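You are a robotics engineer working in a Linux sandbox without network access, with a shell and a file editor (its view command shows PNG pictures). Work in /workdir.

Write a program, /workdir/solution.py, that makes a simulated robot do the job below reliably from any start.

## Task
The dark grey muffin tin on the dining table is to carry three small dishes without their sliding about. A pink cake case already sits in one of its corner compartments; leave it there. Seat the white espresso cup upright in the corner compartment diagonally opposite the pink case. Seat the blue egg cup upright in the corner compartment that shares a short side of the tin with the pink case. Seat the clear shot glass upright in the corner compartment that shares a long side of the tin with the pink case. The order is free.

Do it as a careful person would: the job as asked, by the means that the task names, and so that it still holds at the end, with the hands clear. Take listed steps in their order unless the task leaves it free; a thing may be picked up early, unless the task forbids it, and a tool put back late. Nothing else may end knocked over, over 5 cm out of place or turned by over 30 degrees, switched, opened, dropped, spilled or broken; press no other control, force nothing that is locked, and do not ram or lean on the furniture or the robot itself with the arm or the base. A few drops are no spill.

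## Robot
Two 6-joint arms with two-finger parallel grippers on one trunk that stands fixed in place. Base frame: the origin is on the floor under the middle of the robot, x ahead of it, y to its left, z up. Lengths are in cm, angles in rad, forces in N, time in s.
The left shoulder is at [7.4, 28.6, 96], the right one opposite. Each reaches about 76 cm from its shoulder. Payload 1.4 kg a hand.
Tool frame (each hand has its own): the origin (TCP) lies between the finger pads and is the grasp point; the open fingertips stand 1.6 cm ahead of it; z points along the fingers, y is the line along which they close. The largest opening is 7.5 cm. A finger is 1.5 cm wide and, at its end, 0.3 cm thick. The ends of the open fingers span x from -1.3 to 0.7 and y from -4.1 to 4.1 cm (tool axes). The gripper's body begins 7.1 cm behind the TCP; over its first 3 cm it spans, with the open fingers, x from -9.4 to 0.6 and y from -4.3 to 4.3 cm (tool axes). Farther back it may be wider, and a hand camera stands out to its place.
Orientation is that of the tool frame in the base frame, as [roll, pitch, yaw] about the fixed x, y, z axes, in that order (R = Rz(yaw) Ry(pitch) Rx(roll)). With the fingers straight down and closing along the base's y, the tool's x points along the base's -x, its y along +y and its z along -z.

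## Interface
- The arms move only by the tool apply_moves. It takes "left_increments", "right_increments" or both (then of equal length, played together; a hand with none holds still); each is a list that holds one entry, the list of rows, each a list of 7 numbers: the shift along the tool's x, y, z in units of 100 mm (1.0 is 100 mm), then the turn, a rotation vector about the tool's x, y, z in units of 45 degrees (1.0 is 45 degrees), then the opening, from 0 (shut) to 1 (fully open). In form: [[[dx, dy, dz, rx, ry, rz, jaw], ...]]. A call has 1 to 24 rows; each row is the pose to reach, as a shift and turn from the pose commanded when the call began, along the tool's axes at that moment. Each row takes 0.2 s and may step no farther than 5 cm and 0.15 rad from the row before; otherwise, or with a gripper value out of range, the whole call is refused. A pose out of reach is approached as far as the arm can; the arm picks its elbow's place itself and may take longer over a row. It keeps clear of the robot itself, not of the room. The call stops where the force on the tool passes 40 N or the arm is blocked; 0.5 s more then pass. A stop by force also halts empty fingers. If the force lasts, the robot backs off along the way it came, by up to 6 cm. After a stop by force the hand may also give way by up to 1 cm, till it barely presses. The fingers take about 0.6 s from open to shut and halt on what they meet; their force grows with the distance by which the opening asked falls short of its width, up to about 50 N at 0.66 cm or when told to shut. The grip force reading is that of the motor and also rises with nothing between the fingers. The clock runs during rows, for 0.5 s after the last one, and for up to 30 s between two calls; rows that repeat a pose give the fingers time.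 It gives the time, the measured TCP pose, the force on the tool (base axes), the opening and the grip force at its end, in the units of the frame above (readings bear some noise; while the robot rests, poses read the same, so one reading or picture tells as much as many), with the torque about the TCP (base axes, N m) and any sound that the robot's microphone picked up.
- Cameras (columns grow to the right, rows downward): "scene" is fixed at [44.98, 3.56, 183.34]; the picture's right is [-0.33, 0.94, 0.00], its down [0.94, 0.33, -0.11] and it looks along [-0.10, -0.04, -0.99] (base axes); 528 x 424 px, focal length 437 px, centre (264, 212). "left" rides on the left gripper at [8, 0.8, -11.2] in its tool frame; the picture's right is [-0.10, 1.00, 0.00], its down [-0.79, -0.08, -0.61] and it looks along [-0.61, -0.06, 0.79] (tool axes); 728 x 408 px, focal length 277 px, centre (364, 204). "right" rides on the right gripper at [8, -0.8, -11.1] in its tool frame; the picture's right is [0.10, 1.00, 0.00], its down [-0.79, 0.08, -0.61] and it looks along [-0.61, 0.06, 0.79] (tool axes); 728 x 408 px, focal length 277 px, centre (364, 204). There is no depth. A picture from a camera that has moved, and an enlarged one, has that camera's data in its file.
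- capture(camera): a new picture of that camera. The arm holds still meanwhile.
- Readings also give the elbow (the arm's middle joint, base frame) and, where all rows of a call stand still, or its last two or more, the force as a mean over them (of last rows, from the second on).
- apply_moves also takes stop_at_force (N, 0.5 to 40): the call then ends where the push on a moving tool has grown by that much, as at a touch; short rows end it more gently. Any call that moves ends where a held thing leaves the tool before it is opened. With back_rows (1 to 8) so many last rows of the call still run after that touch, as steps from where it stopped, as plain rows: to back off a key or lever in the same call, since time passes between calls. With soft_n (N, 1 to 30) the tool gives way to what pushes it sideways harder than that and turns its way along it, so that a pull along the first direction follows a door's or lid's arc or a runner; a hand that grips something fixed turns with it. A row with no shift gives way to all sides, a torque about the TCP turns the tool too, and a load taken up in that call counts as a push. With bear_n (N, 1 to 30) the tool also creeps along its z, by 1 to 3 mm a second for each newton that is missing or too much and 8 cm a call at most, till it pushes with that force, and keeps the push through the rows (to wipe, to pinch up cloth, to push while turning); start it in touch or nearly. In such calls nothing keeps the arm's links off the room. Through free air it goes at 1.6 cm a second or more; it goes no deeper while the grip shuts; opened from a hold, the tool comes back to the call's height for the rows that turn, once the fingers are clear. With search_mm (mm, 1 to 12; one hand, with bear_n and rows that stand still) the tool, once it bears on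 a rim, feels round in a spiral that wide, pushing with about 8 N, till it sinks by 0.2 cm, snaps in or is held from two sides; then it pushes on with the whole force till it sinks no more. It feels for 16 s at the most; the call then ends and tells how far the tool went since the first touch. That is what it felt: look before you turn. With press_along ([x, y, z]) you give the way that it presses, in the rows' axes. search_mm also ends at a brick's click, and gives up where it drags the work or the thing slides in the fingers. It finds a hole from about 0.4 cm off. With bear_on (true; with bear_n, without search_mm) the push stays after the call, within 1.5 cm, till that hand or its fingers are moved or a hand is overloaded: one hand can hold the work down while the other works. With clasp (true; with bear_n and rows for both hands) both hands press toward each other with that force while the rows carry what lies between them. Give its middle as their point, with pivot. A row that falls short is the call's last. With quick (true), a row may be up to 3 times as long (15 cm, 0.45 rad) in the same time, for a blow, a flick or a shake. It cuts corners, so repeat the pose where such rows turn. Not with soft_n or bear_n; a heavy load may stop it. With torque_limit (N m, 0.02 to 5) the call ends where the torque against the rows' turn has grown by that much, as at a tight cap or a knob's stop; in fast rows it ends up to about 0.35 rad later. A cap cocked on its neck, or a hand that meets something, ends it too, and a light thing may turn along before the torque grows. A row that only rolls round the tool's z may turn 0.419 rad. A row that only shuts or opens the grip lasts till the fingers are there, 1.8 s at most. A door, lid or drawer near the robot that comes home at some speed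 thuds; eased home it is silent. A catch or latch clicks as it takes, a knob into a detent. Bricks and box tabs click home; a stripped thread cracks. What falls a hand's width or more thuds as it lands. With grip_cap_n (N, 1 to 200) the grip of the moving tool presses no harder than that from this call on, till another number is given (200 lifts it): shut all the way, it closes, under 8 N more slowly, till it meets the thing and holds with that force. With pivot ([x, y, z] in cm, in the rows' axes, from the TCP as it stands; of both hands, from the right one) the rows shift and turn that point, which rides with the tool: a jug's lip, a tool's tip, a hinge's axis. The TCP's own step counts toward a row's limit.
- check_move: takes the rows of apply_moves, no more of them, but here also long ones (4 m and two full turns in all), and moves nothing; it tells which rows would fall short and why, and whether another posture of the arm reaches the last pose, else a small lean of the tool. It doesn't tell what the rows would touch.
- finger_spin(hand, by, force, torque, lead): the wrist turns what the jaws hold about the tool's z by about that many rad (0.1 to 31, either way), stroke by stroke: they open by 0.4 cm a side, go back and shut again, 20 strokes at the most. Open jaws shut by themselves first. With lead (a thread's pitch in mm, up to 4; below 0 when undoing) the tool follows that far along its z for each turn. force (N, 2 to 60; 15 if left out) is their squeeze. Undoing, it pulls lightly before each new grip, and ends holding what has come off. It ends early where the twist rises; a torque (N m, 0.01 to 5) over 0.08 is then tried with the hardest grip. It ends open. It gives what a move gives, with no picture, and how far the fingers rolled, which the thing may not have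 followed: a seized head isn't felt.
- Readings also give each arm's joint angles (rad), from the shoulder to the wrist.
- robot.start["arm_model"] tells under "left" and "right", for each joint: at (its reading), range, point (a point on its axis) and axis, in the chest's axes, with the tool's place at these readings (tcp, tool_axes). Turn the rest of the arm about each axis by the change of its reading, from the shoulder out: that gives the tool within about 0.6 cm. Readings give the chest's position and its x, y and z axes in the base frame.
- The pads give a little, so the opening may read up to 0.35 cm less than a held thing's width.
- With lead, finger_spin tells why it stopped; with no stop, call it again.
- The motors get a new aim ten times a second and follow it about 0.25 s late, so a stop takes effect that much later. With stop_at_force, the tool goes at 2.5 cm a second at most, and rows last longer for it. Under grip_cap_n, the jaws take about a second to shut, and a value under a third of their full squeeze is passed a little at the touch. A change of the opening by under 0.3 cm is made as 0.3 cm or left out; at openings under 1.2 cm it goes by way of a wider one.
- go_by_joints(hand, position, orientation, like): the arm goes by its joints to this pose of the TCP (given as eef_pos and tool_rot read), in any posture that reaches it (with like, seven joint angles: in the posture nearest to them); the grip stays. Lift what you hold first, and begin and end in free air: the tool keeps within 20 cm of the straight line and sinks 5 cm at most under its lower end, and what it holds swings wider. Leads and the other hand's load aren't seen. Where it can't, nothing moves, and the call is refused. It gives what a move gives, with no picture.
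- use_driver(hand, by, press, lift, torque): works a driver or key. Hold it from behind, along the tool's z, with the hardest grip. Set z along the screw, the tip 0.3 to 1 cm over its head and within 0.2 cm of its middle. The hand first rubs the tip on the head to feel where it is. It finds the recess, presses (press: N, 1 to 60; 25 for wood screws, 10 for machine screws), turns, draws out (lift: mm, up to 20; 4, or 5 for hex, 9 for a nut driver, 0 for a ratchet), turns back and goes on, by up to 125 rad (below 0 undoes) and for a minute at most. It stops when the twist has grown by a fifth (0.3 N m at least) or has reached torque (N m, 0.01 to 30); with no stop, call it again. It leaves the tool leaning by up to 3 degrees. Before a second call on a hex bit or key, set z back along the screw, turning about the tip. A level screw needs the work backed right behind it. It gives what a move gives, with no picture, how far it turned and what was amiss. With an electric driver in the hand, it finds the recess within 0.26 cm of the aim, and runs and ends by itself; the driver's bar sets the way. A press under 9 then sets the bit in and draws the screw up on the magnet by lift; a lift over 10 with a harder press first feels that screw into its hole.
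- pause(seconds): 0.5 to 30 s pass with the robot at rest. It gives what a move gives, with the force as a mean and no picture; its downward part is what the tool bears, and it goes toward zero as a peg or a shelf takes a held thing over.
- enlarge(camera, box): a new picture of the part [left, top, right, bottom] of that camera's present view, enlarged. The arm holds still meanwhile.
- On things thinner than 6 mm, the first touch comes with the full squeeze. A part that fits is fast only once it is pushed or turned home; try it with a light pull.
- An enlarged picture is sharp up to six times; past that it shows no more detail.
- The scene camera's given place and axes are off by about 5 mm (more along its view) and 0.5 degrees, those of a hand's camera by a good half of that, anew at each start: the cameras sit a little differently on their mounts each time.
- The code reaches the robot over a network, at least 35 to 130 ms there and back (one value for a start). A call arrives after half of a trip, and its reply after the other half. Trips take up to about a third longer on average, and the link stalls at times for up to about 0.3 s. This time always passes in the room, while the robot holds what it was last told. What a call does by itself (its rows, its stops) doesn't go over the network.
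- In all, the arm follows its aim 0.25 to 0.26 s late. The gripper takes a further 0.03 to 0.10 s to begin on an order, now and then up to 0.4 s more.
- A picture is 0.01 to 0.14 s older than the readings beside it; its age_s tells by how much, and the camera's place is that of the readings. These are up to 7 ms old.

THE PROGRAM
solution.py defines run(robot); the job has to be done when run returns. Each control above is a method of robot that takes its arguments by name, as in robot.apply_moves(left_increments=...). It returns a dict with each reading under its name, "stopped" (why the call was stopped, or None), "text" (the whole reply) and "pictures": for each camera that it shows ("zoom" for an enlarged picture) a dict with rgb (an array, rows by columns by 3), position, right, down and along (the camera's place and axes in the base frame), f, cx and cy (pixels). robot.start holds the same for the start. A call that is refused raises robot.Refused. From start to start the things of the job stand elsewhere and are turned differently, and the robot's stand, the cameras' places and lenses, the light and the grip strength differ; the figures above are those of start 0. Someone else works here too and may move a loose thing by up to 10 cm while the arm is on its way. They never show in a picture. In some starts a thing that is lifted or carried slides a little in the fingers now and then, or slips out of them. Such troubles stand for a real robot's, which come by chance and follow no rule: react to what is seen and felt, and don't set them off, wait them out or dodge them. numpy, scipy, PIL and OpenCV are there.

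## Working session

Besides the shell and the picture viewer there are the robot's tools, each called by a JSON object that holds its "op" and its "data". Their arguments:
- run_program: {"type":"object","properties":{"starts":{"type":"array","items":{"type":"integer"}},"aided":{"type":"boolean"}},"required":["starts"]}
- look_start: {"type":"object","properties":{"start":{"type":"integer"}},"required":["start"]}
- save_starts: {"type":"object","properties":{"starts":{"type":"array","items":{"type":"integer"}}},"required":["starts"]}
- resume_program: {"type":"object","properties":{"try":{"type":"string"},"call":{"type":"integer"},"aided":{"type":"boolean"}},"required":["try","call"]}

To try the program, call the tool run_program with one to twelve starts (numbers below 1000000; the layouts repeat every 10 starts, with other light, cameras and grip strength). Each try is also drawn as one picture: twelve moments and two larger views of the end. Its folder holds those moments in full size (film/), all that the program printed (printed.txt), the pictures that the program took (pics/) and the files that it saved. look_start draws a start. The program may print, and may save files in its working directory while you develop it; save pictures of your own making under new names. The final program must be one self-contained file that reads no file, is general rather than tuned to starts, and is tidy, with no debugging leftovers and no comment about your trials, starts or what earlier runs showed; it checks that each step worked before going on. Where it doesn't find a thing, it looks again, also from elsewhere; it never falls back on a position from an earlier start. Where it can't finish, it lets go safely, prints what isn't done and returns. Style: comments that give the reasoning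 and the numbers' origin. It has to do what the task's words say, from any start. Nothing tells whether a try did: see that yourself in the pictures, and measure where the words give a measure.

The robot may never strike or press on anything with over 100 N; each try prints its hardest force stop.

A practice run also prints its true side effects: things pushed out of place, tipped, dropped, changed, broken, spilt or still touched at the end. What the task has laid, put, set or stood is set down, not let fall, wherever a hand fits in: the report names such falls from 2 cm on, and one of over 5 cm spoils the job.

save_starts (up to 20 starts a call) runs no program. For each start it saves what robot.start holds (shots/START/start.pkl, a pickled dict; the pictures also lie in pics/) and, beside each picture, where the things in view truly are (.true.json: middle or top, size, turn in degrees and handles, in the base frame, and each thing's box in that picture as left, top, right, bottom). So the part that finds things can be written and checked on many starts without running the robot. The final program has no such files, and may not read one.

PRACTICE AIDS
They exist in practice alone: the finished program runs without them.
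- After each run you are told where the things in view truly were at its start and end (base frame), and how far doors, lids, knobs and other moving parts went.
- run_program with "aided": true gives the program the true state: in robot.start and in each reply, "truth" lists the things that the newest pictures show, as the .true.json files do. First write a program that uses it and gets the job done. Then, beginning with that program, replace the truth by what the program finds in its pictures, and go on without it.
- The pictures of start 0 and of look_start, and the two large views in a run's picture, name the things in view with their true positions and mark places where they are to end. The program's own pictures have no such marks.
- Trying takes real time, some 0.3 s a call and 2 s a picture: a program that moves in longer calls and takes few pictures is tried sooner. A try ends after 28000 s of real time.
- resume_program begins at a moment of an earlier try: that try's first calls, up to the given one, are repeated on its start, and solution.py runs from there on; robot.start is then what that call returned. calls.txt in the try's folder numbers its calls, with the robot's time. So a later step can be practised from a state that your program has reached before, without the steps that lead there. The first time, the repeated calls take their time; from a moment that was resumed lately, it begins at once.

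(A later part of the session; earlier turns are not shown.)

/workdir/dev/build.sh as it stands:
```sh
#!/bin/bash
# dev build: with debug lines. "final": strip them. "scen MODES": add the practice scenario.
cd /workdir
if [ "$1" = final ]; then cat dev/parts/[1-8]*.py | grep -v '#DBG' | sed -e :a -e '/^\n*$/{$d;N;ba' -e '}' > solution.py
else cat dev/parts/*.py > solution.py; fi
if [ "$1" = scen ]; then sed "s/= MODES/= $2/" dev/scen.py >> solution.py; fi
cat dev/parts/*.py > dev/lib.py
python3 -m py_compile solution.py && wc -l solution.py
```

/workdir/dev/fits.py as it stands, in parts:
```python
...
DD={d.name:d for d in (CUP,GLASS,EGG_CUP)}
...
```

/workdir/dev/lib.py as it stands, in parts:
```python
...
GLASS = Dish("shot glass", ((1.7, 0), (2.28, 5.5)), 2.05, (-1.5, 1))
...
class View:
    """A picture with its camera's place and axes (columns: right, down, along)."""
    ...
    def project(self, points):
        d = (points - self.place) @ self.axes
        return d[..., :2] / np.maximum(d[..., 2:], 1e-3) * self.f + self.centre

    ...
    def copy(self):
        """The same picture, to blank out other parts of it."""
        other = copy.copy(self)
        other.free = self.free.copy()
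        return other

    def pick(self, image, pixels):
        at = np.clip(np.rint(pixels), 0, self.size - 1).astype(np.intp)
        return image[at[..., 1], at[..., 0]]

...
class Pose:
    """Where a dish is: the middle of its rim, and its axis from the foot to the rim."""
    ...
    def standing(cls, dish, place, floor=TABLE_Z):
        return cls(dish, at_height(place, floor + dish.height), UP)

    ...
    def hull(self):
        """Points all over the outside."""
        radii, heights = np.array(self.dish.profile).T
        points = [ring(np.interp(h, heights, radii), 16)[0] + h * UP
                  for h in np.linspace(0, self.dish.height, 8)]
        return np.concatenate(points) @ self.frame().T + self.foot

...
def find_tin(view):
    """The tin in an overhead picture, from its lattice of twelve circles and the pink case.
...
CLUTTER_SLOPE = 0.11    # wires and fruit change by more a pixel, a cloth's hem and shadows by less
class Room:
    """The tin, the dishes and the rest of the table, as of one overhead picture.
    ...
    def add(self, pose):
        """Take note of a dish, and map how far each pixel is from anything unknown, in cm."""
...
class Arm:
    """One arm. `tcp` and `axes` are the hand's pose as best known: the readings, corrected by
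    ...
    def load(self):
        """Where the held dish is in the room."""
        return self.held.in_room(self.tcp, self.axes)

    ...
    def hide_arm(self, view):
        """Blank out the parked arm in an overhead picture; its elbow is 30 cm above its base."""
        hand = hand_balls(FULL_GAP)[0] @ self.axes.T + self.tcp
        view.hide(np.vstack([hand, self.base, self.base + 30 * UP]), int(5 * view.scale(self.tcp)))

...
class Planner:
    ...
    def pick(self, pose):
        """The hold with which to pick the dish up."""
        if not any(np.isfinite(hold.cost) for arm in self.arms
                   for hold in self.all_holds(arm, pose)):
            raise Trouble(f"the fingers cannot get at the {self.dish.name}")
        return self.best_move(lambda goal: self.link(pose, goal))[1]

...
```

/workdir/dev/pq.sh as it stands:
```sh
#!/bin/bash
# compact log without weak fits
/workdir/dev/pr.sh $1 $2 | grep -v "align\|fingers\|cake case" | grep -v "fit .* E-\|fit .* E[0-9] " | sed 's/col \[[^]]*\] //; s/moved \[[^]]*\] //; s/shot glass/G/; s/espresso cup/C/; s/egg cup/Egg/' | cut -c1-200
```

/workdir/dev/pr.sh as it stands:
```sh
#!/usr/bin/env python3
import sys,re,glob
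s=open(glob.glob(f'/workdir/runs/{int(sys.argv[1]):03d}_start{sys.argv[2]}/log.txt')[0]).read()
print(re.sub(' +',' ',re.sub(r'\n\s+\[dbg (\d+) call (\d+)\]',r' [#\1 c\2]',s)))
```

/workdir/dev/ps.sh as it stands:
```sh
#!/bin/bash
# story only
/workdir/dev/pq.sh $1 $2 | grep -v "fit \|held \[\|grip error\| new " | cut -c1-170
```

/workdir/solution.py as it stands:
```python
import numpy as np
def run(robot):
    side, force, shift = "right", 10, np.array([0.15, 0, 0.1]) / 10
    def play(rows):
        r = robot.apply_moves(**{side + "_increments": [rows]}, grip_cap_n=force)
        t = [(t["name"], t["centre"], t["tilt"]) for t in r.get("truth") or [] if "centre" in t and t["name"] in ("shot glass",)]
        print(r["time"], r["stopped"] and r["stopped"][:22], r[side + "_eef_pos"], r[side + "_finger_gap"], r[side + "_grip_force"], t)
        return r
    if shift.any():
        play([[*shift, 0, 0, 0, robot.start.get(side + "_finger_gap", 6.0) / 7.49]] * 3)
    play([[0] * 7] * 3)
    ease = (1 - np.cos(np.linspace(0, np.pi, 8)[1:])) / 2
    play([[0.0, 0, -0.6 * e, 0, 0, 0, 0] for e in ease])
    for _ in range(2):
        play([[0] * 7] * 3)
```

{"op": "resume_program", "data": {"try": "023_start56", "call": 111, "aided": true}}

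```text
start 56: the program ran to its end; ended at 194 s after 5 calls; force stops 0; side effects: shot glass is still touched; picture: runs/028_start56/film.png
truly, at the start (base frame, cm): espresso cup middle [49.7, -27.9, 78.8], turned -25.0 degrees; muffin tin top [57.3, -17.0, 76.5], turned -90.0 degrees; egg cup middle [49.8, 18.5, 78.4], turned -174.0 degrees; muffin tin top [57.3, 7.0, 76.5], turned -90.0 degrees; shot glass middle [39.4, -33.0, 78.8], turned 104.0 degrees; muffin tin top [40.7, -17.0, 76.4], turned -90.0 degrees; cake case middle [40.7, 7.0, 78.1], turned -90.0 degrees; muffin tin middle [49.0, -5.0, 77.7], turned -90.0 degrees
truly, at the end (base frame, cm): espresso cup middle [49.7, -27.9, 78.8], turned -25.0 degrees; muffin tin top [57.4, -17.0, 76.5], turned -90.0 degrees; egg cup middle [57.4, 6.9, 78.9], turned 161.0 degrees; muffin tin top [57.3, 7.0, 76.5], turned -90.0 degrees; shot glass middle [37.9, -40.0, 83.7], turned 104.0 degrees; muffin tin top [40.7, -17.0, 76.4], turned -90.0 degrees; muffin tin middle [49.0, -5.0, 77.7], turned -90.0 degrees
187.3 None [37.77, -40.35, 80.73] 6.01 0.0 [('shot glass', [38.0, -40.1, 78.8], 0)]
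189.6 None [37.59, -40.33, 80.58] 4.24 11.1 [('shot glass', [38.0, -40.1, 78.8], 0)]
191.6 None [37.58, -40.13, 85.55] 4.24 10.9 [('shot glass', [37.9, -40.0, 83.6], 1)]
192.7 None [37.58, -40.13, 85.54] 4.24 11.0 [('shot glass', [37.9, -40.0, 83.7], 1)]
193.8 None [37.59, -40.13, 85.55] 4.24 10.2 [('shot glass', [37.9, -40.0, 83.7], 1)]
```

```bash
cd /workdir && dev/build.sh >/dev/null; dev/ps.sh 23 51 | sed -n '/SCEN table C/,$p' | grep -v "TRUTH muffin" | head -190 | cut -c1-160
```

```text
SCEN table C at [ 46.3 -30. 79.6] tilt 41 way 69
 TRUTH C [45.8, -30.2, 81.3] tilt 22 c135
 TRUTH C [47.2, -30.6, 81.1] tilt 40 c136
 move right [ 46.8 -28.7 83.1] miss [ 0.23 0.22 -0.27] gap 6.05 elbow 1.18
 TRUTH C [47.0, -30.6, 79.4] tilt 40 c137
 move right [ 46.8 -28.7 81.1] miss [-0.01 0.2 -0.01] gap 6.05 elbow 1.23
 TRUTH C [47.9, -27.6, 78.8] tilt 86 c138
TROUBLE SCEN let go
 TRUTH C [47.9, -27.6, 78.7] tilt 86 c139
 move right [ 47.6 -26.2 86.6] miss [-0.12 -0.01 -0.04] gap 7.45 elbow 1.01
 move right [ 47.5 -26.3 92.3] miss [0.31 0.01 0.23] gap 7.45 elbow 0.92
 move right [ 23.4 -50.7 98. ] miss [-0.08 -0.01 0.48] gap 7.45 elbow 1.86
SURVEY tin [43.41 -4.37 79.35] [0.001 1. 0. ]
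 HINTS Egg [([43.2, 20.2, 78.2], 85, 64)]
 HINTS C [([47.3, -27.0, 78.9], 85, 67), ([46.1, -28.5, 79.1], 39, 2)]
 HINTS G [([36.0, -34.5, 78.0], 85, 38)] [#79 c146]
ADVANCE C
 move right [ 45.4 -27.1 90.3] miss [-0.29 -0.07 -0.33] gap 7.45 elbow 1.52
 PLAN stage 2 cost 6.3 goal [ 49.7 -32.9 78.9] tilt 85 right grip [1.6 0. 0. ] pitch -80 z [-0.27 -0.03 -0.96] y [ 0.94 -0.21 -0.26] gap 7.6
 move right [ 45.2 -27.3 93.3] miss [-0.06 0.1 -0.01] gap 7.45 elbow 1.40
 move right [ 49.3 -25.6 94.2] miss [-0. 0.03 -0.11] gap 7.45 elbow 0.98
 move right [ 49.3 -25.6 85.1] miss [-0.17 -0.01 -0.29] gap 7.45 elbow 1.02
 move right [ 48.4 -25.6 82.1] miss [ 0.09 -0.04 0.13] gap 7.45 elbow 1.14
 move right [ 47.7 -25.7 79.3] miss [ 0.13 -0.12 0.06] gap 7.45 elbow 1.24
 gap 5.75
 PLAN stage 2 cost 4.5 goal [ 49.7 -32.9 78.9] tilt 85 right grip [1.5 0. 0.2] pitch -80 z [ 0.05 0.08 -1. ] y [-0.87 0.5 0. ] gap 7.7
 TRUTH C [48.0, -27.7, 81.6] tilt 86 c164
 move right [ 47.6 -25.9 82.2] miss [ 0.06 0.06 -0.24] gap 5.75 elbow 1.20
 PLAN stage 2 cost 4.5 goal [ 49.7 -32.9 78.9] tilt 85 right grip [ 1.3 0. -0.1] pitch -80 z [ 0.05 0.08 -1. ] y [-0.87 0.49 -0. ] gap 7.7
 TRUTH C [47.0, -27.8, 80.8] tilt 76 c167
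 TRUTH C [46.7, -29.5, 80.8] tilt 75 c168
 TRUTH C [47.7, -31.7, 80.8] tilt 81 c169
 TRUTH C [50.0, -33.4, 80.7] tilt 86 c170
 move right [ 49. -34.1 81. ] miss [-0.12 0.13 0.04] gap 5.75 elbow 1.46
 TRUTH C [50.1, -33.5, 79.7] tilt 86 c173
 move right [ 49.1 -34. 80. ] miss [-0.16 0.1 -0.21] gap 5.75 elbow 1.45
 TRUTH C [50.3, -33.5, 78.9] tilt 86 c176
 touch right [ 49.1 -34. 78.4] miss [ 0.1 -0.05 0.53] gap 5.75 elbow 1.46
 down [ 0.08 0.03 -0.06]
 TRUTH C [49.8, -33.3, 78.7] tilt 86 c180
 move right [ 48.9 -34.4 85. ] miss [-0.01 0.03 0.08] gap 7.45 elbow 1.37
 move right [ 48.8 -34.3 93.3] miss [-0.04 0.02 0.06] gap 7.45 elbow 1.11
 move right [ 23.4 -50.7 98. ] miss [ 0.04 -0.12 0.31] gap 7.45 elbow 1.85
SURVEY tin [43.41 -4.36 79.35] [0. 1. 0.]
 HINTS Egg [([43.2, 20.2, 78.2], 85, 62)]
 HINTS C [([49.2, -32.6, 78.9], 85, 38)]
 HINTS G [([36.0, -34.5, 78.0], 85, 40)] [#107 c190]
ADVANCE C
 move right [ 47.2 -32.5 91.3] miss [-0.04 -0.04 0.02] gap 7.45 elbow 1.36
 PLAN stage 0 cost 5.3 goal [ 51.7 -16.4 79.9] tilt 0 right grip [-0.3 0. 0.1] pitch 55 z [ 0.43 0.34 -0.84] y [ 0.86 -0.45 0.26] gap 7.6
 move right [ 45.3 -36.7 92. ] miss [-0.11 0.05 -0.1 ] gap 7.45 elbow 1.93
 move right [ 45.3 -36.7 84.4] miss [-0. -0.12 0.05] gap 7.45 elbow 2.05
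 move right [ 46.6 -35.9 81.8] miss [-0.15 0.11 -0.08] gap 7.45 elbow 2.06
 move right [ 48. -34.6 79.1] miss [-0.04 0.08 -0.1 ] gap 7.45 elbow 2.03
 TRUTH C [49.7, -33.2, 78.8] tilt 86 c206
 gap 5.89
 PLAN stage 0 cost 2.9 goal [ 51.7 -16.4 79.9] tilt 0 right grip [-0.4 0. -0.1] pitch 55 z [ 0.41 -0.71 -0.57] y [0.87 0.5 0. ] gap 7.3
 TRUTH C [49.4, -33.2, 94.4] tilt 85 c207
 move right [ 48. -34.6 95.4] miss [-0.2 0.01 -0.74] gap 5.89 elbow 1.79
 PLAN stage 1 cost 2.4 goal [ 48.5 -38.9 78.8] tilt 0 right grip [-0.2 -0. -0.2] pitch 55 z [ 0.41 -0.71 -0.57] y [ 0.86 0.51 -0.02] gap 7.7
 TRUTH C [49.8, -35.5, 88.5] tilt 46 c210
 TRUTH C [48.7, -39.5, 87.6] tilt 1 c211
 move right [ 48.5 -38.9 90.4] miss [-0.22 0.08 -0.46] gap 5.89 elbow 1.99
 TRUTH C [49.0, -39.5, 79.8] tilt 1 c214
 move right [ 48.5 -38.9 82.2] miss [0.03 0.08 0.02] gap 5.89 elbow 2.11
 TRUTH C [49.3, -39.5, 78.8] tilt 1 c217
 touch right [ 48.5 -38.9 80.6] miss [ 0.15 -0.18 0.55] gap 5.89 elbow 2.13
 down [ 0.2 -0.17 -0.1 ]
 TRUTH C [49.3, -39.5, 78.8] tilt 0 c221
 move right [ 46.3 -34.8 84.7] miss [ 0.16 -0.17 0.33] gap 7.48 elbow 2.16
 move right [ 46.5 -35. 90.6] miss [0.16 0.1 0.3 ] gap 7.48 elbow 2.06
 move right [ 23.4 -50.7 98. ] miss [ 0.18 -0.17 0.24] gap 7.48 elbow 1.85
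SURVEY tin [43.41 -4.36 79.35] [0. 1. 0.]
 HINTS Egg [([43.2, 20.2, 78.2], 85, 63)]
 HINTS C [([48.8, -38.9, 78.8], 0, 95)]
 HINTS G [([36.0, -34.5, 78.0], 85, 39)] [#135 c231]
ADVANCE C
 move right [ 46.9 -38.5 93.3] miss [-0.24 -0.17 0.04] gap 7.48 elbow 1.27
 PLAN stage 1 cost 10.6 goal [ 45.8 -43.1 78.8] tilt 0 right grip [ 1.1 0. -2.1] pitch -25 z [ 0.3 0.3 -0.91] y [ 0.71 -0.71 0. ] gap 7.7
 move right [ 46.9 -40.6 93.3] miss [ 0.07 -0.07 0. ] gap 7.48 elbow 1.66
 move right [ 46.9 -40.6 84.6] miss [-0.08 -0.15 -0.17] gap 7.48 elbow 1.84
 move right [ 47.8 -39.9 82. ] miss [ 0. 0.25 -0.17] gap 7.48 elbow 1.85
 move right [ 48.8 -38.8 79.2] miss [ 0.03 -0.06 0.17] gap 7.48 elbow 1.85
 TRUTH C [49.4, -39.5, 78.8] tilt 0 c247
 gap 5.72
 PLAN stage 1 cost 5.5 goal [ 45.8 -43.1 78.8] tilt 0 right grip [ 1. 0. -1.9] pitch -25 z [ 0.3 0.3 -0.9] y [ 0.71 -0.71 0. ] gap 7.7
 TRUTH C [49.1, -39.4, 79.8] tilt 1 c248
 move right [ 48.8 -38.9 80.8] miss [-0.2 0.03 -0.36] gap 5.72 elbow 1.84
 PLAN stage 1 cost 5.5 goal [ 45.8 -43.1 78.8] tilt 0 right grip [ 1. -0. -2.] pitch -26 z [ 0.31 0.31 -0.9 ] y [ 0.71 -0.71 0. ] gap 7.7
 TRUTH C [46.3, -43.7, 79.9] tilt 0 c251
 move right [ 45.8 -43.1 80.7] miss [-0.1 -0.15 -0.09] gap 5.72 elbow 1.84
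 TRUTH C [46.1, -43.5, 79.3] tilt 0 c254
 move right [ 45.8 -43.1 80.2] miss [-0.3 0.05 -0.36] gap 5.72 elbow 1.85
 TRUTH C [46.4, -43.7, 79.6] tilt 1 c255
 move right [ 45.8 -43.1 80.2] miss [ 0.11 -0.1 0.07] gap 5.72 elbow 1.84
 TRUTH C [46.6, -43.7, 78.8] tilt 1 c258
 touch right [ 45.8 -43.1 78.6] miss [0.24 0.02 0.68] gap 5.72 elbow 1.85
 down [0.31 0.06 0.07]
 TRUTH C [46.7, -43.8, 78.8] tilt 1 c261
 TRUTH C [46.7, -43.8, 78.8] tilt 0 c262
 move right [ 44.3 -45. 84.8] miss [ 0.32 -0.15 0.5 ] gap 7.51 elbow 1.80
 move right [ 44.6 -45.1 93.2] miss [-0.03 -0.06 -0.22] gap 7.51 elbow 1.64
 move right [ 23.4 -50.7 98. ] miss [ 0.15 -0.14 0.32] gap 7.51 elbow 1.86
SURVEY tin [43.41 -4.37 79.35] [0. 1. 0.]
 HINTS Egg [([43.2, 20.2, 78.2], 85, 65)]
 HINTS C [([46.2, -43.3, 78.8], 0, 104)]
 HINTS G [([36.0, -34.5, 78.0], 85, 39)] [#160 c273]
ADVANCE C
 move right [ 44.4 -42.7 90.3] miss [ 0. 0.1 -0.08] gap 7.51 elbow 1.44
 PLAN stage 0 cost 4.0 goal [ 51.7 -16.4 79.9] tilt 0 right grip [-0.8 0. -0.3] pitch 55 z [ 0.79 -0.21 -0.57] y [0.26 0.97 0. ] gap 7.5
 move right [ 44.4 -42.6 92.1] miss [-0.02 0.02 -0.19] gap 7.51 elbow 1.37
 move right [ 41.2 -41.8 92.9] miss [0.11 0.05 0.34] gap 7.51 elbow 2.46
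 move right [ 41.2 -41.8 84.1] miss [ 0. -0.16 0.01] gap 7.51 elbow 2.64
 move right [ 43.6 -42.6 82.3] miss [-0.23 0.09 -0.04] gap 7.51 elbow 2.56
 move right [ 46.2 -43.2 80.5] miss [-0.01 -0.08 0.01] gap 7.51 elbow 2.46
 TRUTH C [46.7, -43.9, 78.8] tilt 0 c289
 gap 5.91
 PLAN stage 0 cost 1.6 goal [ 51.7 -16.4 79.9] tilt 0 right grip [-0.8 0. -0.5] pitch 55 z [ 0.58 0.58 -0.57] y [-0.71 0.71 0. ] gap 7.7
 TRUTH C [46.3, -43.6, 82.8] tilt 2 c290
 move right [ 46.4 -43.3 85.5] miss [-0.34 0.27 -0.72] gap 5.91 elbow 2.42
 PLAN stage 0 cost 1.7 goal [ 51.7 -16.4 79.9] tilt 0 right grip [-0.6 0. -0.5] pitch 57 z [ 0.59 0.59 -0.54] y [-0.7 0.71 0. ] gap 7.7
 TRUTH C [51.1, -31.5, 83.5] tilt 2 c293
 TRUTH C [51.8, -17.3, 83.4] tilt 0 c294
 move right [ 51.7 -16.4 85.6] miss [-0.19 -0.1 -0.35] gap 5.91 elbow 2.12
 TRUTH C [52.0, -17.1, 82.7] tilt 1 c297
 move right [ 51.8 -16.4 84.8] miss [-0.16 0.01 -0.22] gap 5.91 elbow 2.13
 TRUTH C [52.1, -17.0, 80.8] tilt 1 c300
 move right [ 51.8 -16.3 82.8] miss [-0.04 -0.08 -0.08] gap 5.91 elbow 2.14
 TRUTH C [52.3, -17.0, 79.9] tilt 2 c303
 touch right [ 51.8 -16.3 81.6] miss [0.08 0.05 0.25] gap 5.91 elbow 2.15
 down [ 0.1 0.04 -0.03]
 move right [ 48.5 -19.8 85.2] miss [0.28 0.19 0.47] gap 7.51 elbow 2.30
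 move right [ 48.7 -19.5 95.2] miss [ 0.22 -0.02 0.2 ] gap 7.51 elbow 2.12
 move right [ 23.4 -50.7 98. ] miss [ 0.06 -0.06 -0.06] gap 7.51 elbow 1.88
SURVEY tin [43.41 -4.35 79.35] [-0. 1. 0.]
 HINTS Egg [([43.2, 20.2, 78.2], 85, 63)]
 HINTS G [([36.0, -34.5, 78.0], 85, 40)] [#193 c316]
ADVANCE Egg
 move left [41.4 20.7 89. ] miss [ 0.08 0.25 -0.16] gap 7.45 elbow 1.69
 PLAN stage 1 cost 9.5 goal [ 49.7 -32.9 78.4] tilt 0 right grip [0.3 0. 0. ] pitch -45 z [ 0.13 0.63 -0.77] y [-0.98 0.2 0. ] gap 5.7
 move left [23.4 50.7 98. ] miss [ 0.07 -0.08 0.02] gap 7.45 elbow 1.93
 move right [42. 14.3 93.2] miss [0.08 0.24 0.43] gap 7.51 elbow 1.08
 move right [42. 14.3 83.2] miss [0.2 0.03 0.12] gap 5.67 elbow 1.33
 move right [42.8 16.2 81.1] miss [ 0.02 -0.14 -0.04] gap 5.67 elbow 1.22
 move right [42.9 18.3 78.8] miss [ 0.07 -0.06 -0.06] gap 5.67 elbow 1.09
 TRUTH Egg [43.8, 19.6, 78.1] tilt 86 c333
 gap 4.46
 PLAN stage 1 cost 4.2 goal [ 49.7 -32.9 78.4] tilt 0 right grip [0.2 0. 0. ] pitch -45 z [ 0.35 0.61 -0.7 ] y [ 0.87 -0.5 0. ] gap 5.7
 TRUTH Egg [43.5, 19.5, 86.8] tilt 85 c334
 move right [43. 18.3 88.6] miss [-0.15 -0.11 -0.94] gap 4.46 elbow 0.88
 PLAN stage 1 cost 4.3 goal [ 49.7 -32.9 78.4] tilt 0 right grip [ 0.2 -0. 0. ] pitch -45 z [ 0.36 0.62 -0.7 ] y [ 0.87 -0.5 0. ] gap 5.7
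 TRUTH Egg [43.4, 19.4, 87.3] tilt 85 c337
 move right [42.8 18.1 88.6] miss [-0.1 -0.07 -0.44] gap 4.46 elbow 0.86
 TRUTH Egg [51.0, 5.4, 88.2] tilt 75 c338
 TRUTH Egg [54.4, -8.6, 88.9] tilt 56 c339
 TRUTH Egg [54.1, -21.9, 88.9] tilt 31 c340
 TRUTH Egg [50.2, -33.6, 88.3] tilt 2 c341
 move right [ 49.6 -33.1 90.7] miss [0.03 0.02 0.11] gap 4.46 elbow 1.71
 TRUTH Egg [50.3, -33.7, 79.5] tilt 2 c344
 move right [ 49.6 -33.1 81.7] miss [0.02 0.02 0.07] gap 4.46 elbow 1.80
 TRUTH Egg [50.7, -33.4, 78.4] tilt 0 c347
 touch right [ 49.7 -33. 80. ] miss [0.29 0.03 0.67] gap 4.46 elbow 1.80
 down [ 0.36 -0. 0.07]
 TRUTH Egg [50.8, -33.4, 78.4] tilt 0 c350
 move right [ 47.7 -36.8 84.7] miss [0.51 0.01 0.52] gap 5.75 elbow 1.74
 move right [ 48.2 -36.8 96.1] miss [-0.13 -0.16 -0.21] gap 7.51 elbow 1.58
 move right [ 23.4 -50.7 98. ] miss [ 0.07 -0.04 0.35] gap 7.51 elbow 1.86
SURVEY tin [43.41 -4.35 79.35] [-0. 1. 0.]
 HINTS Egg [([50.2, -32.8, 78.4], 0, 83)]
 HINTS G [([36.0, -34.5, 78.0], 85, 38)] [#218 c362]
ADVANCE Egg
 move right [ 48.3 -32.7 92.3] miss [-0.04 0.11 -0.3 ] gap 7.51 elbow 1.27
 PLAN stage 0 cost 2.0 goal [51.7 7.7 78.8] tilt 0 right grip [-0.2 0. -0. ] pitch 35 z [ 0.55 0.15 -0.82] y [-0.26 0.97 0. ] gap 6.0
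 move right [ 46.6 -33.6 88.8] miss [ 0.01 -0.07 0.03] gap 7.51 elbow 2.01
 move right [ 46.6 -33.6 85.6] miss [-0.07 0.05 -0.08] gap 5.99 elbow 2.08
 move right [ 48.4 -33.2 83. ] miss [-0.19 -0.05 -0.07] gap 5.99 elbow 2.05
 move right [ 50. -32.8 80.6] miss [-0.06 -0.06 -0.02] gap 5.99 elbow 2.00
 TRUTH Egg [50.9, -33.6, 78.4] tilt 0 c377
 gap 4.48
 PLAN stage 0 cost 1.1 goal [51.7 7.7 78.8] tilt 0 right grip [-0.4 0. -0. ] pitch 35 z [ 0.4 0.4 -0.82] y [-0.71 0.71 0. ] gap 5.8
 TRUTH Egg [50.4, -33.5, 86.1] tilt 1 c378
 move right [ 50.3 -32.9 88.9] miss [-0.27 0.06 -0.47] gap 4.48 elbow 1.87
 TRUTH Egg [50.5, -33.5, 86.1] tilt 1 c380
 PLAN stage 0 cost 0.9 goal [51.7 7.7 78.8] tilt 0 right grip [-0.1 0. 0. ] pitch 36 z [ 0.42 0.42 -0.8 ] y [-0.71 0.7 -0.01] gap 5.8
 TRUTH Egg [56.3, -13.9, 86.7] tilt 2 c381
 TRUTH Egg [51.9, 6.5, 86.5] tilt 2 c382
 move right [51.6 7.6 89. ] miss [-0.02 -0.18 -0.26] gap 4.43 elbow 1.01
 TRUTH Egg [52.0, 7.1, 82.6] tilt 1 c385
 move right [51.8 7.7 84.7] miss [ 0.16 -0.05 0.24] gap 4.43 elbow 1.08
 TRUTH Egg [52.0, 7.1, 79.8] tilt 0 c388
```

```bash
cd /workdir && dev/pq.sh 23 53 | grep -v "move " | sed -n '/SCEN table G/,$p' | grep -B16 "not as it seemed" | cut -c1-160
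```

```text
 grip error [ 0.26 -0.07 -3. ]
 fit G E16 0.61 at [ 39.26 -26.3 78.16] tilt 84 hd 103 [#64 c103]
 fit G E10 0.54 at [ 39.23 -25.85 78.35] tilt 85 hd 103 [#65 c103]
 fit G E20 0.62 at [ 39. -27.28 77.85] tilt 80 hd 89 [#66 c103]
 fit G E22 0.73 at [ 40.05 -26.75 77.94] tilt 85 hd 115 [#67 c103]
 fit G E18 0.65 at [ 40.04 -28.39 77.79] tilt 86 hd 115 [#68 c103]
 fit G E17 0.60 at [ 39.61 -28.1 77.94] tilt 85 hd 98 [#69 c103]
 fit G E16 0.63 at [ 38.72 -27.72 77.69] tilt 81 hd 83 [#70 c103]
 fit G E20 0.61 at [ 40.18 -28.01 77.79] tilt 85 hd 120 [#71 c103]
 grip error [ 0.54 -0.17 -1.18]
 fit G E13 0.46 at [ 39.75 -25.63 78.05] tilt 85 hd 116 [#73 c108]
 fit G E12 0.50 at [ 40.31 -26.79 77.95] tilt 85 hd 115 [#74 c108]
 fit G E16 0.50 at [ 39.12 -25.74 78.21] tilt 87 hd 99 [#75 c108]
 fit G E11 0.44 at [ 41.63 -28.47 78.02] tilt 87 hd 128 [#76 c108]
 fit G E18 0.56 at [ 40.04 -25.55 78.03] tilt 84 hd 123 [#77 c108]
 fit G E13 0.50 at [ 42.02 -29.41 77.39] tilt 80 hd 130 [#78 c108]
TROUBLE the G is not as it seemed
--
 grip error [ 0.2 -0.08 -3.01]
 fit G E22 0.67 at [ 39.19 -26.03 78.16] tilt 86 hd 105 [#205 c289]
 fit G E10 0.47 at [ 39. -25.51 78.32] tilt 85 hd 103 [#206 c289]
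 fit G E20 0.69 at [ 40.13 -27.37 77.7 ] tilt 83 hd 115 [#207 c289]
 fit G E17 0.67 at [ 38.82 -28.05 77.53] tilt 78 hd 83 [#208 c289]
 fit G E26 0.72 at [ 40.09 -26.85 77.93] tilt 87 hd 115 [#209 c289]
 fit G E23 0.71 at [ 38.9 -28.02 77.73] tilt 83 hd 86 [#210 c289]
 fit G E21 0.59 at [ 38.3 -26.91 77.64] tilt 78 hd 85 [#211 c289]
 fit G E22 0.69 at [ 40.46 -28.28 77.61] tilt 86 hd 121 [#212 c289]
 grip error [ 1.14 -0.13 -1.41]
 fit G E16 0.47 at [ 40.47 -27.13 78.06] tilt 87 hd 117 [#213 c294]
 fit G E11 0.45 at [ 40.29 -26.81 78. ] tilt 85 hd 115 [#214 c294]
 fit G E11 0.48 at [ 41.91 -29.4 77.53] tilt 83 hd 133 [#215 c294]
 fit G E15 0.46 at [ 40.91 -26.4 77.96] tilt 84 hd 133 [#216 c294]
 fit G E14 0.50 at [ 40.73 -26.06 78.08] tilt 88 hd 128 [#217 c294]
 fit G E13 0.53 at [ 39.67 -26.07 77.77] tilt 77 hd 106 [#218 c294]
TROUBLE the G is not as it seemed
--
 fit G E14 0.44 at [ 37.91 -24.74 77.79] tilt 55 hd 1 [#232 c307]
 fit G E40 0.89 at [ 39.08 -25.4 78. ] tilt 86 hd 103 [#233 c307]
 fit G E13 0.55 at [ 39.3 -25.14 78.12] tilt 95 hd -71 [#234 c307]
 PLAN stage 1 cost 12.1 goal [48.5 27.7 78.8] tilt 0 left grip [ 1.2 0. -0.4] pitch -45 z [ 0.33 -0.59 -0.74] y [0.95 0.2 0.26] gap 5.7
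 fit G E31 0.73 at [ 39.22 -25.73 78.11] tilt 85 hd 103 [#236 c314]
 grip error [ 0.37 -0.12 -6.09]
 fit G E31 0.77 at [ 39.17 -25.64 78.15] tilt 85 hd 103 [#238 c317]
 grip error [ 0.19 -0.13 -2.81]
 fit G E18 0.60 at [ 39.32 -26.3 78.1 ] tilt 86 hd 101 [#239 c320]
 fit G E13 0.51 at [ 39.38 -25.89 78.11] tilt 85 hd 104 [#240 c320]
 fit G E15 0.64 at [ 39.92 -28.05 77.54] tilt 82 hd 115 [#241 c320]
 fit G E15 0.61 at [ 39.81 -26.11 78.07] tilt 87 hd 114 [#242 c320]
 fit G E16 0.70 at [ 39. -28.4 77.64] tilt 85 hd 90 [#243 c320]
 fit G E21 0.64 at [ 38.81 -26.6 77.7 ] tilt 78 hd 83 [#244 c320]
 fit G E18 0.62 at [ 38.57 -25.54 77.88] tilt 79 hd 87 [#245 c320]
 fit G E20 0.71 at [ 40.13 -27.2 77.77] tilt 85 hd 120 [#246 c320]
TROUBLE the G is not as it seemed
```

```bash
cd /workdir && python3 - <<'EOF'
import cv2
ims=[cv2.imread(f'runs/023_start51/dbg/{k:03d}.jpg') for k in (107,135)]
import numpy as np
cv2.imwrite('v/a.png',cv2.resize(np.hstack(ims),None,fx=1.7,fy=1.7,interpolation=cv2.INTER_CUBIC))
EOF
```

```text
(no output)
```

View /workdir/v/a.png

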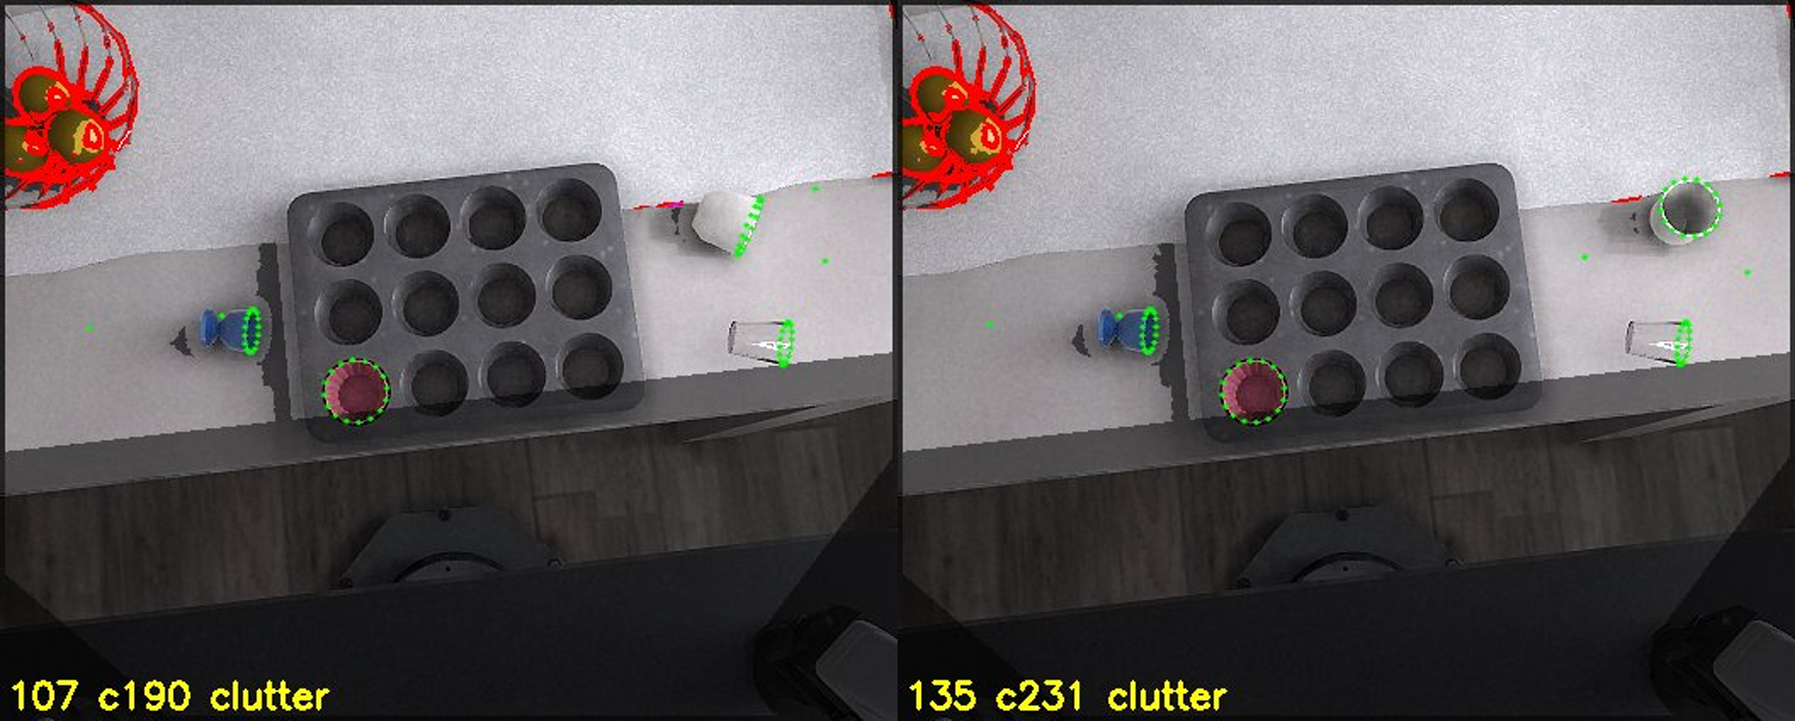

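```bash
cd /workdir/dev && ls ../shots | wc -l && cat > t21.py <<'EOF'
from fits import *
import pickle
from multiprocessing import Pool
def work(s):
    class R: start=pickle.load(open(f'/workdir/shots/{s}/start.pkl','rb'))
    v=View(R.start['pictures']['scene']); tin=find_tin(v)
    if tin is None: return s,None,None
    for side in ('left','right'): Arm(R,side).hide_arm(v)
    room=Room(v,tin,v)
    T=json.load(open(glob.glob(f'/workdir/shots/{s}/pics/*scene*.true.json')[0]))
    T=T if isinstance(T,list) else T.get('things',T)
    off=tin.centre-[t for t in T if t['name']=='muffin tin' and 'centre' in t][0]['centre']
    hulls=[]
    for t in T:
        if t['name'] in DD and 'centre' in t:
            p=Pose.standing(DD[t['name']],np.array(t['centre'])+off); hulls.append(p)
    mask=(room.slope>CLUTTER_SLOPE)&(room.unknown.free>0)
    glass=[p for p in hulls if p.dish is GLASS]
    sizes=[]
    n,lab=cv2.connectedComponents(cv2.dilate(np.uint8(mask),np.ones((5,5))))
    cnt=np.bincount(lab[mask],minlength=n)
    for p in hulls: sizes.append((p.dish.name[:3],int(max(cnt[k] for k in set(v.pick(lab,v.project(p.hull())))))))
    for p in hulls: room.add(p)
    mask=room.to_clutter==0
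    n,lab=cv2.connectedComponents(cv2.dilate(np.uint8(mask),np.ones((5,5))))
    cnt=np.bincount(lab[mask],minlength=n)
    im=v.rgb.copy(); im[mask]=(255,0,0); im[mask&(cnt[lab]<60)]=(0,0,255)
    return s,(sizes,sorted(cnt[1:].tolist())[::-1]),im
if __name__=='__main__':
    S=sorted(int(os.path.basename(d)) for d in glob.glob('/workdir/shots/*'))[:30]
    with Pool(2) as p: out=p.map(work,S)
    for s,o,_ in out: print(s,o)
    ims=[cv2.resize(np.rot90(im,0),None,fx=.7,fy=.7,interpolation=cv2.INTER_AREA) for _,_,im in out if im is not None][:20]
    cv2.imwrite('/workdir/v/a.png',np.vstack([np.hstack(ims[i:i+5]) for i in range(0,20,5)])[...,::-1])
EOF
OMP_NUM_THREADS=1 python3 t21.py
```

```text
40
0 ([('esp', 184), ('egg', 304), ('sho', 870)], [1158, 215, 130, 9, 8, 1])
1 ([('esp', 255), ('egg', 284), ('sho', 351)], [1280, 421, 287, 76, 66, 60, 44, 25, 4])
2 None
3 ([('esp', 215), ('egg', 336), ('sho', 808)], [83, 69, 7, 6])
4 None
5 ([('esp', 262), ('egg', 372), ('sho', 919)], [267, 198, 20, 4, 3, 3])
6 ([('esp', 287), ('egg', 288), ('sho', 305)], [1706, 34, 21, 3, 2, 1])
7 ([('esp', 202), ('egg', 270), ('sho', 308)], [2186, 110, 2])
8 ([('esp', 181), ('egg', 257), ('sho', 917)], [1405, 221, 197, 76, 13, 6, 4, 4])
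9 ([('esp', 260), ('egg', 324), ('sho', 380)], [1950, 123, 88, 7, 2, 1])
10 ([('esp', 193), ('egg', 221), ('sho', 712)], [1433, 319, 306, 178, 154, 46, 30, 19, 19, 13, 12, 11, 11, 10, 9, 7, 4, 1])
11 ([('esp', 266), ('egg', 340), ('sho', 376)], [1149, 219, 117, 25, 11, 5, 1])
12 None
13 ([('esp', 316), ('egg', 352), ('sho', 468)], [1725, 93, 77, 1])
14 ([('esp', 187), ('egg', 288), ('sho', 507)], [1969, 472, 247, 15, 10, 8, 5, 3, 1])
15 ([('esp', 166), ('egg', 340), ('sho', 900)], [77])
16 ([('esp', 239), ('egg', 339), ('sho', 482)], [634, 1])
17 ([('esp', 329), ('egg', 390), ('sho', 891)], [2566, 29, 14, 1])
18 None
19 ([('esp', 120), ('egg', 199), ('sho', 202)], [1440, 1042, 713, 208, 106, 105, 55, 36, 33, 15, 14, 9, 7, 7, 7, 5, 4, 3, 2])
20 ([('esp', 110), ('egg', 223), ('sho', 732)], [1266, 1021, 309, 166, 122, 57, 27, 13, 9, 8, 4, 2, 1, 1])
21 None
22 ([('esp', 209), ('egg', 293), ('sho', 978)], [2246, 496, 239, 19, 5, 3])
23 ([('esp', 220), ('egg', 374), ('sho', 937)], [169, 54])
24 None
25 ([('esp', 102), ('egg', 338), ('sho', 0)], [400, 366, 8])
26 ([('esp', 268), ('egg', 361), ('sho', 491)], [249, 13])
27 ([('esp', 240), ('egg', 290), ('sho', 358)], [1186, 364, 245, 235, 76, 50, 24, 23, 2, 1])
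28 ([('esp', 139), ('egg', 218), ('sho', 767)], [1150, 177, 124, 124, 91, 45, 16, 8, 5, 3, 2, 2, 1, 1, 1, 1, 1, 1])
29 ([('esp', 197), ('egg', 308), ('sho', 406)], [313])
```

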